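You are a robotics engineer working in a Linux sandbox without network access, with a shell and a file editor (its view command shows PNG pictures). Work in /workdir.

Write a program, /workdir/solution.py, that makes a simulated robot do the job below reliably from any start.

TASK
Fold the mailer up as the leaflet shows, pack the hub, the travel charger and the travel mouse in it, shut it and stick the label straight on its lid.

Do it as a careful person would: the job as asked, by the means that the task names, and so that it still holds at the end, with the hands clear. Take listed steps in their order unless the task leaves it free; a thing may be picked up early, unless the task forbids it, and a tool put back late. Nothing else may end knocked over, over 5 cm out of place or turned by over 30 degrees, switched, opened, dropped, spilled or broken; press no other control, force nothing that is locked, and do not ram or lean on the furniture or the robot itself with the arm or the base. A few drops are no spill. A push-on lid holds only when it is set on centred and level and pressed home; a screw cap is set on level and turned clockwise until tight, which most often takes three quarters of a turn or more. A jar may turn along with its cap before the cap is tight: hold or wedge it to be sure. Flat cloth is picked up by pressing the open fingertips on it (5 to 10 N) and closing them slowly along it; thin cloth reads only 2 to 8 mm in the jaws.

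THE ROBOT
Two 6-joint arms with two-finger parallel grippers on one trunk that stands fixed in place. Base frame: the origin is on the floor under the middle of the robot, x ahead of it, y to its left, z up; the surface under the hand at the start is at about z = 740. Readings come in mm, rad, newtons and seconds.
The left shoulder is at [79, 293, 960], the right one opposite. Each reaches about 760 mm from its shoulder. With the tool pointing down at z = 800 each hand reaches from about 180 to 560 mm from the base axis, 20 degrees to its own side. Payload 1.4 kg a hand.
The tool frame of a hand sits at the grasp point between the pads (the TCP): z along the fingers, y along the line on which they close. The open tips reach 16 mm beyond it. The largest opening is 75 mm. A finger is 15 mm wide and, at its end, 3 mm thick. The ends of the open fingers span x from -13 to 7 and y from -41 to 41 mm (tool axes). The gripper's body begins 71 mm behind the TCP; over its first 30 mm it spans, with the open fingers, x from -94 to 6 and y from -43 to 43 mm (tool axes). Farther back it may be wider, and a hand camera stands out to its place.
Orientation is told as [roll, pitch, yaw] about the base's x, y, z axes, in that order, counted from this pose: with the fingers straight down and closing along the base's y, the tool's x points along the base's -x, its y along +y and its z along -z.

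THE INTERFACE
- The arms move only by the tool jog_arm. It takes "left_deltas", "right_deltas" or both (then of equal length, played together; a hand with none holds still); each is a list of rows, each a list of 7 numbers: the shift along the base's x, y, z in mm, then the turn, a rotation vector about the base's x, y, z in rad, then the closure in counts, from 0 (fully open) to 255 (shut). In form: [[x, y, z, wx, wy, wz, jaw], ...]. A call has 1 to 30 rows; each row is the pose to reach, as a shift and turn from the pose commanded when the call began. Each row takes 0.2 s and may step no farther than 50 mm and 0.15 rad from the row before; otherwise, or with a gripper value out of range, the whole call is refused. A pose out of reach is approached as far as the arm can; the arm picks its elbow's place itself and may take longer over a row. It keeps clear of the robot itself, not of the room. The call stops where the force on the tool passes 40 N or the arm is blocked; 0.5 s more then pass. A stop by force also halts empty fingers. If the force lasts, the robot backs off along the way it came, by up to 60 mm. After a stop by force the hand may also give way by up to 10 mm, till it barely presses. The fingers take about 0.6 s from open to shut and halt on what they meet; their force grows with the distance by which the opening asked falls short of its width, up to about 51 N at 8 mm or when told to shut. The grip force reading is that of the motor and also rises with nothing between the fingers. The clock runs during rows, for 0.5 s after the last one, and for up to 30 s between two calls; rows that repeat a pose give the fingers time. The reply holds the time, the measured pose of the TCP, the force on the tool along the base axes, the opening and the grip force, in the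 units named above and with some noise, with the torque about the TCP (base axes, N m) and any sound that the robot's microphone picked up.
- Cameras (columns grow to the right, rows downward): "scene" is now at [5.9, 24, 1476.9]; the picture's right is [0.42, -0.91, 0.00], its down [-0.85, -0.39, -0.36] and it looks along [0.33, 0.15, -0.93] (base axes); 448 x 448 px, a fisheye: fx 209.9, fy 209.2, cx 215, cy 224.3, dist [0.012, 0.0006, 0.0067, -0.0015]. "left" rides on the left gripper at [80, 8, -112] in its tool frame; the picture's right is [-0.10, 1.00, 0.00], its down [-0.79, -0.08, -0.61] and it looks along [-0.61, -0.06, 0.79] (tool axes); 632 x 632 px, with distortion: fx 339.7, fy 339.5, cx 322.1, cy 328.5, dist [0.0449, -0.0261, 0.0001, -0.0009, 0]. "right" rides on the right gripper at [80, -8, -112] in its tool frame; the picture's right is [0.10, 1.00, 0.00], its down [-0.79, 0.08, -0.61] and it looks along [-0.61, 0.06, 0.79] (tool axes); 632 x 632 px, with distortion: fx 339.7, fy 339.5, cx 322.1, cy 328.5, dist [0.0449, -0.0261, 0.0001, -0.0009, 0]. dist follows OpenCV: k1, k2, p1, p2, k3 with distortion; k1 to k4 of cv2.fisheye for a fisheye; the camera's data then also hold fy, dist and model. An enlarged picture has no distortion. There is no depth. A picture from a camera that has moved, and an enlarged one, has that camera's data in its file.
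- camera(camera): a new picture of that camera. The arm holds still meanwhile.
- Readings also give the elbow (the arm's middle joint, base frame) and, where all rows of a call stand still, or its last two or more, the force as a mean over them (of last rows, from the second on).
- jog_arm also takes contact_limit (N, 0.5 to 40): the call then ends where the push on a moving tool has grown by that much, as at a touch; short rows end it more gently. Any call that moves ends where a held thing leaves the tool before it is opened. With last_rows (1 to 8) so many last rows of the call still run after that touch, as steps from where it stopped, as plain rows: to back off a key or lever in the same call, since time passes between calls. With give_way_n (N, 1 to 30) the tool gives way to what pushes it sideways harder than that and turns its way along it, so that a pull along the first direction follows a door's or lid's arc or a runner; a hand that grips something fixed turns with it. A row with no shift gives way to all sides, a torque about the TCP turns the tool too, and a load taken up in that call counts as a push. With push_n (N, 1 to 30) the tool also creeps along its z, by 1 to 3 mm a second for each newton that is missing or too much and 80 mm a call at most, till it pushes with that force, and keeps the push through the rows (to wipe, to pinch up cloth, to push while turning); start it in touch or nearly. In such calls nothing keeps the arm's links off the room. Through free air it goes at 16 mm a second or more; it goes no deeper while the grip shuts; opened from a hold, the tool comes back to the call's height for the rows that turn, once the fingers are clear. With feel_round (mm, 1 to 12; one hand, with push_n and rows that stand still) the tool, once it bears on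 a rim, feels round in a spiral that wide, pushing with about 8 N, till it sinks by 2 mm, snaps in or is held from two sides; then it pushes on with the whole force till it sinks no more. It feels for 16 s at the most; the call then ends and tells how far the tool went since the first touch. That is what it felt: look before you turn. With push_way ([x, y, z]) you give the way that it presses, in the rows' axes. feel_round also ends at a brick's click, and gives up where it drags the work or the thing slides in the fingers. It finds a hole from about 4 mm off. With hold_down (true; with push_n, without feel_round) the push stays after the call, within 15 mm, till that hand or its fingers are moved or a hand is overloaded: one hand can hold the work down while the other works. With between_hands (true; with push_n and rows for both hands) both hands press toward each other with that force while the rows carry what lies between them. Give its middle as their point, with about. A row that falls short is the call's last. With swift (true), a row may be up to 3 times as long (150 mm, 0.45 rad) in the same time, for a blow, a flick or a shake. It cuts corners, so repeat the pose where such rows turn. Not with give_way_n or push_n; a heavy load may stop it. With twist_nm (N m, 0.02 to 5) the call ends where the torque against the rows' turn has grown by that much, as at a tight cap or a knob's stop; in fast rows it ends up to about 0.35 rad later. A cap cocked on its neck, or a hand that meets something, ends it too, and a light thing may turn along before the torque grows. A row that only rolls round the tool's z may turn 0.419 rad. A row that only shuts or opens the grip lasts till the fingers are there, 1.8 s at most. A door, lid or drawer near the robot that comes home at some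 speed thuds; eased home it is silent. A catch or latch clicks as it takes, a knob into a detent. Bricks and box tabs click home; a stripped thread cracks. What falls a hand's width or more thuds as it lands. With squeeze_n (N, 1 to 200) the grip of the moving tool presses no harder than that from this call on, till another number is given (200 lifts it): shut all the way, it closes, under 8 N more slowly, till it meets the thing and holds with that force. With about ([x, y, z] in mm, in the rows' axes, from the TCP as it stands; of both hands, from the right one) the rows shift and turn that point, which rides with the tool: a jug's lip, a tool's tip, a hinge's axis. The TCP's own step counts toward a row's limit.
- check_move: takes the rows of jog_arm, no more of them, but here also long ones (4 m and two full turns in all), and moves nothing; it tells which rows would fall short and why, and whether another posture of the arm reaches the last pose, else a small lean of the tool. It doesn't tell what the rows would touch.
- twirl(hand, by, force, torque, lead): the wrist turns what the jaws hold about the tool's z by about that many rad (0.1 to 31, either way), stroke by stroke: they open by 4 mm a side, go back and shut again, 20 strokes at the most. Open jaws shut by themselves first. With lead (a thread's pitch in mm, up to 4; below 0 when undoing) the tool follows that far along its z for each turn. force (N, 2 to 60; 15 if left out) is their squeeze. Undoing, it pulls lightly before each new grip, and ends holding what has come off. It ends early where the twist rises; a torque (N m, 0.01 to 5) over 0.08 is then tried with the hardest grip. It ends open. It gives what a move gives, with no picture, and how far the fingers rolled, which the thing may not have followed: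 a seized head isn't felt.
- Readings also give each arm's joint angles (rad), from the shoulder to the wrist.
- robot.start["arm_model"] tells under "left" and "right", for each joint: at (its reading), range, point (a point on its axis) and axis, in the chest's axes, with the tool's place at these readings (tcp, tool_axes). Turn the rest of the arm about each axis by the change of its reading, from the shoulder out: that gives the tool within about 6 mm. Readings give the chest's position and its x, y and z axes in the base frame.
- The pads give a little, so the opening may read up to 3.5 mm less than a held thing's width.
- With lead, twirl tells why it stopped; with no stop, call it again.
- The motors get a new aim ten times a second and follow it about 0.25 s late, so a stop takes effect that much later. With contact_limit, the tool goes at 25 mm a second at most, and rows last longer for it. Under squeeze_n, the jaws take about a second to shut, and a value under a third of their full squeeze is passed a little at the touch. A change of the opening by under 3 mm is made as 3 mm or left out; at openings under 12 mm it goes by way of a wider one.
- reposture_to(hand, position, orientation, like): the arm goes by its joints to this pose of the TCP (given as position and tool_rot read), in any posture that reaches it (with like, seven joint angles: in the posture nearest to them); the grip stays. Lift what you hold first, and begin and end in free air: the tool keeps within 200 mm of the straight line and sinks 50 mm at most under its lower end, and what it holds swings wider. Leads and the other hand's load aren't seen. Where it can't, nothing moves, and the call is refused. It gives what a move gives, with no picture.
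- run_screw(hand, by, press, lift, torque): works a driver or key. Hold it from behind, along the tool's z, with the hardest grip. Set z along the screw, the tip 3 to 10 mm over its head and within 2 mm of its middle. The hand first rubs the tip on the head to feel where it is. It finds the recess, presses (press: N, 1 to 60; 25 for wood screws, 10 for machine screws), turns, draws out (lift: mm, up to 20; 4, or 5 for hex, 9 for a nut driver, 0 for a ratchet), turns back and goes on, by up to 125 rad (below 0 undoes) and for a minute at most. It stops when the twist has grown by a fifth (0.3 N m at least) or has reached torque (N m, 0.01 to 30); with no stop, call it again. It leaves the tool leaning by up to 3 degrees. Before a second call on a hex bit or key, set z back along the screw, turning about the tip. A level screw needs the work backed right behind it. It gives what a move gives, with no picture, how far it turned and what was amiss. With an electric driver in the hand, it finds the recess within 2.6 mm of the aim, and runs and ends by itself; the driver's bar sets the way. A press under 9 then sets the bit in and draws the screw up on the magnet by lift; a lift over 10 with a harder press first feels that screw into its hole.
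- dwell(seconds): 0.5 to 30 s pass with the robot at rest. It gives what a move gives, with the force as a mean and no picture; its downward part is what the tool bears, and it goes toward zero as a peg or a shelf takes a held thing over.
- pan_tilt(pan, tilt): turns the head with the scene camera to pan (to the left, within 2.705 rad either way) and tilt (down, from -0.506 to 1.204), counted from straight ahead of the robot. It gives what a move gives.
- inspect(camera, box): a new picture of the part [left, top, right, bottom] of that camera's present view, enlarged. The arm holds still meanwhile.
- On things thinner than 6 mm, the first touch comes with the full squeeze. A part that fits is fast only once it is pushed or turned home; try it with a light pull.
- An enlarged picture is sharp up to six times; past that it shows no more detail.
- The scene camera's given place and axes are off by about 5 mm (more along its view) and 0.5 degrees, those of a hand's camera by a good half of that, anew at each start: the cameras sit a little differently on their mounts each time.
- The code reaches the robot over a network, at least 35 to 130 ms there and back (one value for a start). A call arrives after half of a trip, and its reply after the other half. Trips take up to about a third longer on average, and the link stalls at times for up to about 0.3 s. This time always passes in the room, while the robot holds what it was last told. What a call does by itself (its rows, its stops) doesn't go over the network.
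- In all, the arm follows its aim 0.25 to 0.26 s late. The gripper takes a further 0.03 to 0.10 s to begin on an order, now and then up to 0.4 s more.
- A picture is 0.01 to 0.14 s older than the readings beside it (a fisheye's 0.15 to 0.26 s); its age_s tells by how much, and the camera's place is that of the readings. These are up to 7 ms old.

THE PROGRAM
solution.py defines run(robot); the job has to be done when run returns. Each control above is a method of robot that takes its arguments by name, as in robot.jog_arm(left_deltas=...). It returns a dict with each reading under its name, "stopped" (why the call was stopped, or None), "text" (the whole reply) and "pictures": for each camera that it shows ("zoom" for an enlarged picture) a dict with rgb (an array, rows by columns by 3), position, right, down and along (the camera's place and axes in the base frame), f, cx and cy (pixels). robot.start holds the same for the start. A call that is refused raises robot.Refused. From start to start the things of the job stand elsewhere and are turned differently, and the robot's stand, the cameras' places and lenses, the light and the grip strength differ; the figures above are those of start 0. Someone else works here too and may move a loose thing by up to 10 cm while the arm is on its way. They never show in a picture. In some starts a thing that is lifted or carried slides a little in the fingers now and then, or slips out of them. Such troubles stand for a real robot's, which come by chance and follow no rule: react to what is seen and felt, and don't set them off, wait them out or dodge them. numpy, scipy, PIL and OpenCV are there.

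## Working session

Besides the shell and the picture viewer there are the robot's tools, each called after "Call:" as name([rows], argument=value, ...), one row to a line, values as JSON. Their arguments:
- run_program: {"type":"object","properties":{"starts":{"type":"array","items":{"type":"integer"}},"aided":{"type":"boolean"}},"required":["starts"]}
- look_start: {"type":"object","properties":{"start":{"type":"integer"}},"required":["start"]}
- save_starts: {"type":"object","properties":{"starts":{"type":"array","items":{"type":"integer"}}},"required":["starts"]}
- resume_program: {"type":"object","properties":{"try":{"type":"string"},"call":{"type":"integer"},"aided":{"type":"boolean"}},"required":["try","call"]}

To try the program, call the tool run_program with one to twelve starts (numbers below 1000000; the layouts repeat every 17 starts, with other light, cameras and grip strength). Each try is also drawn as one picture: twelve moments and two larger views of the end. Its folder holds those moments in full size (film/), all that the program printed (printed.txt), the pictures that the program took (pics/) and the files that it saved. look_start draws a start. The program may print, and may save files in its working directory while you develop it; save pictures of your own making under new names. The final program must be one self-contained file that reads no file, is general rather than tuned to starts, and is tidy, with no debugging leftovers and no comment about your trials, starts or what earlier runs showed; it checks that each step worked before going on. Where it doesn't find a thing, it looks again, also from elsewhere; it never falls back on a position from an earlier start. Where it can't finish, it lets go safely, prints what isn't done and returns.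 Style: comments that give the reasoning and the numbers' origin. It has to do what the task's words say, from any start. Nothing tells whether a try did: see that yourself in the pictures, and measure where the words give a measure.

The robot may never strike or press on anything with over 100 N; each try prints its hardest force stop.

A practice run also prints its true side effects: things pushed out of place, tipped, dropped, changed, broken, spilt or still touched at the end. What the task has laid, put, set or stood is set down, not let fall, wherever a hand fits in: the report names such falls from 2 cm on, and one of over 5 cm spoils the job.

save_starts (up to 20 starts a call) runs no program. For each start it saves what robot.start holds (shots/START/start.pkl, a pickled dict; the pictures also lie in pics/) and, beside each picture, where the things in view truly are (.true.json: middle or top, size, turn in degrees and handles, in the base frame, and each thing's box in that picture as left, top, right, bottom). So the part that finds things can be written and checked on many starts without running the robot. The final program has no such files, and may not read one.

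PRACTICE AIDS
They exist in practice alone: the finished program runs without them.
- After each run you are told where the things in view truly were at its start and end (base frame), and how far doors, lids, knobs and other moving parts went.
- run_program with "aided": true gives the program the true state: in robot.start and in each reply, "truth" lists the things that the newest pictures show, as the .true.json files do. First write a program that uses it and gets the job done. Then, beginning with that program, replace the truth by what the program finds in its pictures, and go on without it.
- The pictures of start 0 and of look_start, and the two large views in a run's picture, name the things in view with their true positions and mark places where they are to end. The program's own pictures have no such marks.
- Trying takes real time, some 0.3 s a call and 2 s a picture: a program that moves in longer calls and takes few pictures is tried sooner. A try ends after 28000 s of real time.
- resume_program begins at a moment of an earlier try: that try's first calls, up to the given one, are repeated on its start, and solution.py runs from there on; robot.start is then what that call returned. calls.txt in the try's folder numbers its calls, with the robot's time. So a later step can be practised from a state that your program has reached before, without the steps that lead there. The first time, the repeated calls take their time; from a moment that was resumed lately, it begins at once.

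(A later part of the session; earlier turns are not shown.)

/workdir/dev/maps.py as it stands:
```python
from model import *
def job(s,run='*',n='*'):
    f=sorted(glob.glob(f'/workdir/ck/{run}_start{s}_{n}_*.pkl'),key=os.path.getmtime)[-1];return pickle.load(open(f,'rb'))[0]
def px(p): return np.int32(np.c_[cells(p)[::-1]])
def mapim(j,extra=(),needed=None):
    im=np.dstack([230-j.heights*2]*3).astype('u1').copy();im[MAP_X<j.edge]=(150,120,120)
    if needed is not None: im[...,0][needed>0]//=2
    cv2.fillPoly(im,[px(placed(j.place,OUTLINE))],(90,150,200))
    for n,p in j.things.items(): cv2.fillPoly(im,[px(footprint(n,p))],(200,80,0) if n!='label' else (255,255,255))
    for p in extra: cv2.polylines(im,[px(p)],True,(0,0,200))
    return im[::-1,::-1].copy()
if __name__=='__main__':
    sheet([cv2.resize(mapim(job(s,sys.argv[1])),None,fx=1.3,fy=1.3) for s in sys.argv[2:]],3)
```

```bash
cd /workdir; ls; wc -l src/*.py
```

```text
ck
dev
old
pics
runs
shots
solution.py
src
start0
   168 src/a_base.py
    79 src/b_card.py
   295 src/c_arm.py
   128 src/d_blank.py
   189 src/d_sight.py
   232 src/e_bench.py
   298 src/e_move.py
   195 src/e_pack.py
   396 src/f_fold.py
   159 src/g_shut.py
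   176 src/h_label.py
   116 src/i_job.py
  2431 total
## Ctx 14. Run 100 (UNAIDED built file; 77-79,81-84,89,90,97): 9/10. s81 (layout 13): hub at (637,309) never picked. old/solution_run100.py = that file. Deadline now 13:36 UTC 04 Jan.
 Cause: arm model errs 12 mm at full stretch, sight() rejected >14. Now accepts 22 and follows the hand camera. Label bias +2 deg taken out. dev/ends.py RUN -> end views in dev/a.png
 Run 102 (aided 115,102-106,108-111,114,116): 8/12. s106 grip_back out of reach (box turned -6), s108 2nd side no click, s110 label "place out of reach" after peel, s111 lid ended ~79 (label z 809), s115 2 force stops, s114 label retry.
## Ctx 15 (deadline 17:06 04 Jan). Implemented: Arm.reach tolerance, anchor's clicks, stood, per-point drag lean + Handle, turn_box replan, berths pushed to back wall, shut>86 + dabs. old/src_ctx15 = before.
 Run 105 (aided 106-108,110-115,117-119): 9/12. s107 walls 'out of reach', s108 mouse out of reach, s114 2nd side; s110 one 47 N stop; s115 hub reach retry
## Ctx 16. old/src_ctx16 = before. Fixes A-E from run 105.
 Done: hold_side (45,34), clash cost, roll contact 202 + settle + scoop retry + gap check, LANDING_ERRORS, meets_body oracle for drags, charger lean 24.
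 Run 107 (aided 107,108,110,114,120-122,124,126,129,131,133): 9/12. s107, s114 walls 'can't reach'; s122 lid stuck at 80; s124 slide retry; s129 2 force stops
```

```bash
cd /workdir; cat src/c_arm.py; cat dev/t25.py; cat dev/stub.py
```

```text
# ---------------------------------------------------------------- the arms

JOINTS = [0, 1, 3, 4, 5, 6]         # the third of the seven readings is no joint
STRAIGHT_DOWN = np.diag([-1.0, 1.0, -1.0])
TIP = pose([0, 0, 16])              # poses of a hand are those of the point between its fingers' ends
FULL_OPENING = 75.0
# Joint angles with the hand high up and outside the head camera's view of the table.
PARKED = np.array([-0.55, -0.05, 1.75, 1.40, 1.57, -0.5])
STRETCHED = 0.4                     # the elbow's least angle; at 0.24 the arm is straight, and only 2 mm longer
# N m for each rad that a joint lags behind its command, from pressing on the table.
STIFFNESS = np.array([300.0, 280.0, 250.0, 22.0, 15.0, 10.0])

# An arm's errors: the pose of its foot (6 numbers), the zero of each joint (6), the seat of its
# camera (6) and the sag of each joint (6, rad per N m). USUAL and SPREAD are what is expected.
FOOT, ZERO, SEAT, SAG = (slice(i, i + 6) for i in range(0, 24, 6))
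USUAL = np.r_[np.zeros(18), 0, 0.001, 0.0003, 0.007, 0.007, 0]
SPREAD = np.r_[15, 15, 10, 0.02, 0.02, 1e-6, 0.02, 0.02, 0.02, 0.06, 0.06, 0.06,
               3, 3, 4, 0.006, 0.006, 0.006, 1e-6, 0.0005, 0.0007, 0.002, 0.002, 1e-6]
PLAY = np.array([1.5, 0.5, 0.25, 0.3, 0.55, 0.4]) / 1000    # half the backlash of each gear
LINK_KG = np.array([1.47, 0.98, 0.47, 0.4, 0.6])            # rough; the sag is fitted against them


def hand(yaw=0.0, lean=0.0, toward=0.0):
    """Axes of a hand whose camera looks along yaw, leant so that its fingers point toward a bearing."""
    return about([sin(toward), -cos(toward), 0], lean) @ about(UP, yaw) @ STRAIGHT_DOWN


class Arm:
    """The model of one arm: where its fingertips truly are, and what to command to get them somewhere."""

    def __init__(self, start, side):
        self.side, self.name = side, "left" if side == LEFT else "right"
        model = start["arm_model"][self.name]
        chest = pose(start["chest position"], np.transpose(start["chest axes"]))
        self.zero = np.array(model["at"])[JOINTS]
        self.low, self.high = np.array(model["range"])[JOINTS].T + [[0.02], [-0.02]]
        self.low[2] = STRETCHED
        self.points = carry(chest, np.array(model["point"])[JOINTS])
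        self.axes = unit(np.array(model["axis"])[JOINTS] @ chest[:3, :3].T)
        self.tool = chest @ pose(model["tcp"], Rotation.from_matrix(np.transpose(model["tool_axes"])).as_matrix())
        self.errors = USUAL.copy()
        self.sightings = []
        self.finger_ends = []
        self.opening = FULL_OPENING
        self.read(start)
        self.mount = invert(self.reading) @ Picture(start["pictures"][self.name]).told
        self.goal = self.joints.copy()      # where the joints are meant to be ...
        self.push = np.zeros(3)             # ... the force meant for the fingertips there ...
        self.command = self.reading         # ... and the pose of the TCP that was asked for that
        self.trim = np.zeros(3)             # added to each command, for what the tool rests off it
        self.slack = np.zeros(6)            # how far each link trails its motor within the backlash
        self.give = 0.35                    # the rad by which a pose at a limit may be turned otherwise than asked

    def read(self, reply):
        turned = Rotation.from_euler("xyz", reply[self.name + "_tool_rot"]).as_matrix()
        self.reading = pose(reply[self.name + "_position"], turned @ STRAIGHT_DOWN)
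        self.gap = reply[self.name + "_opening"]
        self.force = np.array(reply.get(self.name + "_mean force", reply[self.name + "_ft_force"]))
        # The pose is read more finely than the joints are, so the joints are worked out from it.
        coarse = np.array(reply[self.name + "_joint angles"])[JOINTS]
        self.joints = self.solve(self.reading, coarse, lambda q: self.chain(q)[0], limited=False)[0]

    def chain(self, joints):
        """The TCP's pose as it would be read, and a point on and the direction of each joint's axis."""
        axes, place = np.eye(3), np.zeros(3)
        points, ways = np.empty((6, 3)), np.empty((6, 3))
        for i in range(6):
            points[i], ways[i] = axes @ self.points[i] + place, axes @ self.axes[i]
            axes = axes @ turn(self.axes[i] * (joints[i] - self.zero[i]))
            place = points[i] - axes @ self.points[i]
        return pose(place, axes) @ self.tool, points, ways

    def weight(self, joints):
        """The torque of the arm's own weight on each joint."""
        tool, points, ways = self.chain(joints)
        middles = np.r_[(points[1:4] + points[2:5]) / 2, points[5:], [carry(tool, [-44, 0, -90])]]
        mass = np.cumsum(LINK_KG[::-1])[::-1, None]
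        lever = np.cumsum((middles * LINK_KG[:, None])[::-1], 0)[::-1] - mass * points[1:]
        return np.r_[0, 0.00981 * (lever[:, 0] * ways[1:, 1] - lever[:, 1] * ways[1:, 0])]

    def tip_at(self, joints, errors=None):
        """Where the fingertips truly are when the joints read so."""
        errors = self.errors if errors is None else errors
        foot = pose(self.points[0]) @ nudge(errors[FOOT]) @ pose(-self.points[0])
        return foot @ self.chain(joints + errors[ZERO] + errors[SAG] * self.weight(joints))[0] @ TIP

    def camera_seat(self, errors=None):
        """The pose of the hand's camera, from the fingertips."""
        return invert(TIP) @ self.mount @ nudge((self.errors if errors is None else errors)[SEAT])

    @property
    def tip(self):
        return self.tip_at(self.joints - self.slack)

    @property
    def aim(self):
        return self.tip_at(self.goal)

    def solve(self, target, joints, forward=None, limited=True, lever=200.0):
        """Joint angles near the given ones for a pose, and by how much (mm) they miss it."""
        forward = forward or self.tip_at
        for _ in range(40):
            now = forward(joints)
            # A turn is weighed by a lever: as a rule the way from the wrist to the fingers.
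            miss = np.r_[target[:3, 3] - now[:3, 3], lever * turn_vector(target[:3, :3] @ now[:3, :3].T)]
            if miss @ miss < 0.002:
                break
            tool, points, ways = self.chain(joints)
            slopes = np.c_[np.cross(ways, tool[:3, 3] - points), lever * ways]
            for _ in range(3):          # a joint that would pass its limit is left out
                step = np.linalg.solve(slopes @ slopes.T + 25 * np.eye(6), slopes @ miss)
                held = limited & np.where(step < 0, joints <= self.low, joints >= self.high) & (step != 0)
                if not held.any():
                    break
                slopes[held] = 0
            if abs(step).max() < 2e-5:
                break
            joints = joints + step * min(1, 0.4 / abs(step).max())
            if limited:
                joints = np.clip(joints, self.low, self.high)
        return joints, np.linalg.norm(miss)

    def reach(self, target, joints):
        """The same for a move: where the pose lies a little past a joint's limit, at least its place is kept."""
        joints, miss = self.solve(target, joints)
        if miss > 1 and self.give:
            near = self.solve(target, joints, lever=15.0)[0]
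            far, wide = apart(target, self.tip_at(near))
            if wide < self.give:
                return near, far
        return joints, miss

    def posture(self, target):
        """Joint angles for a pose with the elbow up and the wrist unflipped, or None if out of reach."""
        way = target[:2, 3] - self.points[0, :2]
        seed = np.array([-self.side * np.arctan2(way[1], way[0]), 0.6, 1.6, 0.8, 1.57, 0.0])
        joints, miss = self.reach(target, seed)
        return joints if miss < 1 else None

    def leeway(self, joints):
        """How far the joint nearest to a limit is from it. The last of the elbow's stretch gives little reach."""
        return np.minimum((joints - self.low) * [1, 1, 0.2, 1, 1, 1], self.high - joints).min()

    def asked(self, joints, push):
        """The pose to command so that the soft joints press with that force where they are stopped."""
        tool, points, ways = self.chain(joints)
        torques = np.cross(ways, (tool @ TIP)[:3, 3] - points) @ push / 1000
        return pose(self.trim) @ self.chain(np.clip(joints + torques / STIFFNESS, self.low, self.high))[0]

    def row(self, to, opening):
        """The row of jog_arm for a pose of the TCP and an opening."""
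        swing = turn_vector(to[:3, :3] @ self.command[:3, :3].T)
        return np.r_[(to - self.command)[:3, 3], swing, np.clip(255 * (1 - opening / FULL_OPENING), 0, 255)].tolist()

    # A plan is a list of steps (joints, push, opening), one for each 0.2 s.

    def along(self, poses, speed=100.0, push=(0, 0, 0), opening=None):
        """Plan straight lines through the poses at a speed (mm/s); push and opening may be one for each."""
        pushes = np.broadcast_to(np.asarray(push, float), (len(poses), 3))
        openings = np.broadcast_to(self.opening if opening is None else opening, len(poses))
        plan, joints, last = [], self.goal, (self.aim, self.push, self.opening)
        for now in zip(poses, pushes, openings):
            far, wide = apart(last[0], now[0])
            # A push grows by 3 N a step at most, so that it doesn't come as a blow.
            count = int(np.ceil(max(max(far, 200 * wide) / (0.2 * speed), np.linalg.norm(now[1] - last[1]) / 3, 1)))
            for share in np.arange(1, count + 1) / count:
                joints, miss = self.reach(blend(last[0], now[0], share), joints)
                if miss > 6:
                    raise Stuck(f"the {self.name} hand can't reach {np.round(now[0][:3, 3])}")
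                plan.append((joints, last[1] + share * (now[1] - last[1]), last[2] + share * (now[2] - last[2])))
            last = now
        return plan

    def swing(self, joints, opening=None):
        """Plan a move through free air by the joints."""
        if joints is None:
            raise Stuck(f"a place is out of the {self.name} hand's reach")
        count = int(np.ceil(abs(joints - self.goal).max() / 0.12)) + 1
        opening = self.opening if opening is None else opening
        return [(self.goal + (joints - self.goal) * i / count, np.zeros(3), opening) for i in range(1, count + 1)]


def shorten(steps):
    """Divide steps {arm: (pose, opening)} so that none is longer than a row may be: 50 mm and 0.15 rad."""
    out, last = [], {arm: arm.command for arm in steps[0]}
    for step in steps:
        parts = int(max(max(np.divide(apart(last[arm], step[arm][0]), (48, 0.145))) for arm in step)) + 1
        out += [{arm: (blend(last[arm], to, (k + 1) / parts), opening) for arm, (to, opening) in step.items()}
                for k in range(parts)]
        last = {arm: step[arm][0] for arm in step}
    return out


def harmless(stopped, heard):
    """Whether a move may go on, given why its last call was stopped and the text of all its calls."""
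    if not stopped:
        # A push is asked for as a pose beyond the work, so it may fall a little short without harm.
        misses = [float(miss) for miss in re.findall(r"short by ([\d.]+) mm", heard)]
        return len(misses) < 20 and max(misses, default=0) < 25
    if "left the tool" in stopped:      # card that gives way between the jaws is taken for a dropped thing
        return heard.count("left the tool") < 9
    # Card that lands on its edge makes the force peak for a moment. What is truly in the way stops the hand again.
    return "passed its limit" in stopped and heard.count("passed its limit") < 2


class Rig:
    """The robot, with the errors of its arms and cameras taken out."""

    def __init__(self, robot):
        self.robot = robot
        self.arms = {side: Arm(robot.start, side) for side in SIDES}
        self.reply = robot.start
        self.head = None                # the head camera's whole picture; the head then stays put

    def note(self, reply):
        self.reply = reply
        for arm in self.arms.values():
            arm.read(reply)
        return reply

    def anchor(self, arm):
        """Command the pose that the arm is in, as rows count from the command. Returns what was heard meanwhile."""
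        turned = Rotation.from_matrix(arm.reading[:3, :3] @ STRAIGHT_DOWN).as_euler("xyz")
        arm.command = arm.reading
        try:
            return self.note(self.robot.reposture_to(hand=arm.name, position=arm.command[:3, 3].tolist(),
                                                     orientation=turned.tolist(),
                                                     like=self.reply[arm.name + "_joint angles"]))["text"]
        except self.robot.Refused:
            return ""                   # the reading is within a millimetre or two of the command

    def play(self, plans, **options):
        """Run the plans {arm: plan} together. Returns what was heard meanwhile."""
        plans = {arm: plans.get(arm, [(arm.goal, arm.push, arm.opening)]) for arm in self.arms.values()}
        steps = [{} for _ in range(max(len(plan) for plan in plans.values()))]
        for arm, plan in plans.items():
            for i, step in enumerate(steps):
                joints, arm.push, arm.opening = plan[min(i, len(plan) - 1)]
                arm.slack, arm.goal = np.clip(arm.slack + joints - arm.goal, -PLAY, PLAY), joints
                step[arm] = arm.asked(joints, arm.push), arm.opening
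        heard = ""
        while steps:
            steps = shorten(steps)
            reply = self.note(self.robot.jog_arm(
                **{arm.name + "_deltas": [arm.row(*step[arm]) for step in steps[:30]] for arm in plans}, **options))
            heard, stopped = heard + reply["text"], reply["stopped"]
            # A call ends with the row in which it is stopped or falls short.
            row = re.search(r"(?:stopped in|as the arm can:) row (\d+)", reply["text"])
            done = int(row[1]) if row else len(steps[:30])
            for arm in plans:
                arm.command = steps[done - 1][arm][0]
                if stopped or arm.name + " hand out of reach" in reply["text"]:
                    heard += self.anchor(arm)
            if not harmless(stopped, heard):
                for arm in plans:
                    arm.goal, arm.push = arm.joints.copy(), np.zeros(3)
                raise Stuck(f"a move ended early ({(stopped or 'out of reach').split(' (the')[0]})")
            steps = steps[done - bool(stopped):]
        return heard

    def move(self, arm, poses, speed=100.0, push=(0, 0, 0), opening=None, **options):
        return self.play({arm: arm.along(poses, speed, push, opening)}, **options)

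    def settle(self, *arms):
        """In free air, take out what the hands have come to rest off their aims."""
        for _ in range(2):
            off = {arm: arm.aim[:3, 3] - arm.tip[:3, 3] for arm in arms}
            arms = [arm for arm in arms if np.linalg.norm(off[arm]) > 1.2]
            for arm in arms:
                arm.trim = np.clip(arm.trim + 0.8 * off[arm], -12, 12)
            if arms:
                self.play({arm: arm.along([arm.aim]) * 2 for arm in arms})

    def rest(self, seconds=0.5):
        self.note(self.robot.dwell(seconds=seconds))

    def aim_head(self, pan=0.0, tilt=1.1):
        self.note(self.robot.pan_tilt(pan=pan, tilt=tilt))
        self.rest()
        self.head = Picture(self.robot.camera(camera="scene")["pictures"]["scene"])

    def look(self, points):
        """An enlarged picture from the head that takes in the points."""
        at = self.head.pixels(points)
        size = self.head.rgb.shape[0]
        half = min(max(np.ptp(at, axis=0).max() / 2 + 2, 20), size / 2)
        middle = np.clip((at.min(0) + at.max(0)) / 2, half, size - half)
        box = [int(v) for v in np.r_[middle - half, middle + half].round()]
        return Picture(self.robot.inspect(camera="scene", box=box)["pictures"]["zoom"], self.head.frame)

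    def look_from(self, arm):
        data = self.robot.camera(camera=arm.name)["pictures"][arm.name]
        return Picture(data, arm.tip @ arm.camera_seat())

from maps import *
import harness
harness.trace=lambda j,t,*a: None if 'play' in j.__dict__ else print('  ',re.sub(r'\.00|\.(?=[ \]])','',' '.join(' '.join(map(fmt,a)).split())),end='')
for s in sys.argv[1:]:
    f=sorted(glob.glob(f'/workdir/ck/*_start{s}_*'),key=lambda f:(float(f.split('_t')[-1][:-4])//200,-int(f[12:15]),float(f.split('_t')[-1][:-4])))[0]
    j=pickle.load(open(f,'rb'))[0];j.__class__=Job;[(setattr(a,'give',.35),a.low.__setitem__(2,STRETCHED)) for a in j.arms.values()];j.robot=type('R',(),{'check_move':lambda s,**k:{'text':''}})();t=time.time();print(s,int(s)%17,end='');need=j.plan();print(' %.0fs'%(time.time()-t),flush=True)
import sys;sys.path.insert(0,'/workdir/dev')
from aid import *
TRIES[0]=3
@safe
def run(robot): go(robot,snap={'tipped'})
```

```bash
cd /workdir
cp -r src old/src_ctx17; cd dev; (timeout 560 python t25.py 119 103 104 105 106 107 108 109 110 > o1.txt 2>&1 &) ; timeout 560 python t25.py 111 112 113 114 115 116 117 118 > o2.txt 2>&1; sleep 20; cat o1.txt o2.txt
```

```text
119 0   -1 -1 (234,[232.5 -10 0 ]) (50,[355 -10 0]) (11,[355 -10 0]) (0,[355 -10 0]) (0,[355 -10 0]) 11s
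103 1   1 -1 (148,[289.5 -10 0 ]) (84,[375 -10 5]) (34,[375 -10 5]) (34,[375 -10 5]) (34,[375 -10 5]) 102s
104 2   -1 -1 (235,[231.5 -10 0 ]) (50,[355 -10 0]) (0,[355 -10 0]) (65,[355 -10 -5]) (80,[355 -10 10]) 29s
105 3   -1 1 (211,[247.5 -10 0 ]) (50,[355 -10 0]) (84,[365 0 -5]) (100,[355 30 10]) (50,[355 -10 0]) 88s
111 9   -1 -1 (213,[246.5 -10 0 ]) (86,[375 10 0]) (37,[375 10 0]) (95,[365 -50 -5]) (50,[355 -10 0]) 30s
112 10   -1 -1 (96,[324.5 -10 0 ]) (50,[355 -10 0]) (6,[355 -10 0]) (83,[365 -10 5]) (21,[365 -10 5]) 11s
113 11   1 -1 (144,[292.5 -10 0 ]) (60,[355 -20 0]) (66,[355 -20 0]) (117,[355 -60 -15]) (77,[355 -10 0]) 22s
114 12   -1 -1 (604,[203 10 0]) (100,[345 -10 0]) (15,[345 -10 0]) (79,[365 -30 -5]) (50,[355 -10 0]) 64s
115 13   1 1 (145,[291.5 -10 0 ]) (92,[375 20 0]) (42,[375 20 0]) (50,[355 -10 0]) (0,[355 -10 0]) 38s
116 14   -1 -1 (221,[241.5 -30 0 ]) (70,[355 -30 0]) (20,[355 -30 0]) (117,[375 -10 -20]) (70,[355 -30 0]) 11s
117 15   -1 -1 (226,[237.5 -10 0 ]) (50,[355 -10 0]) (2,[355 -10 0]) (65,[355 -10 -5]) (80,[355 -10 10]) 67s
118 16   1 -1 (69,[342.5 -10 0 ]) (50,[355 -10 0]) (44,[355 -10 0]) (60,[355 -20 0]) (80,[355 20 0]) 10s
```

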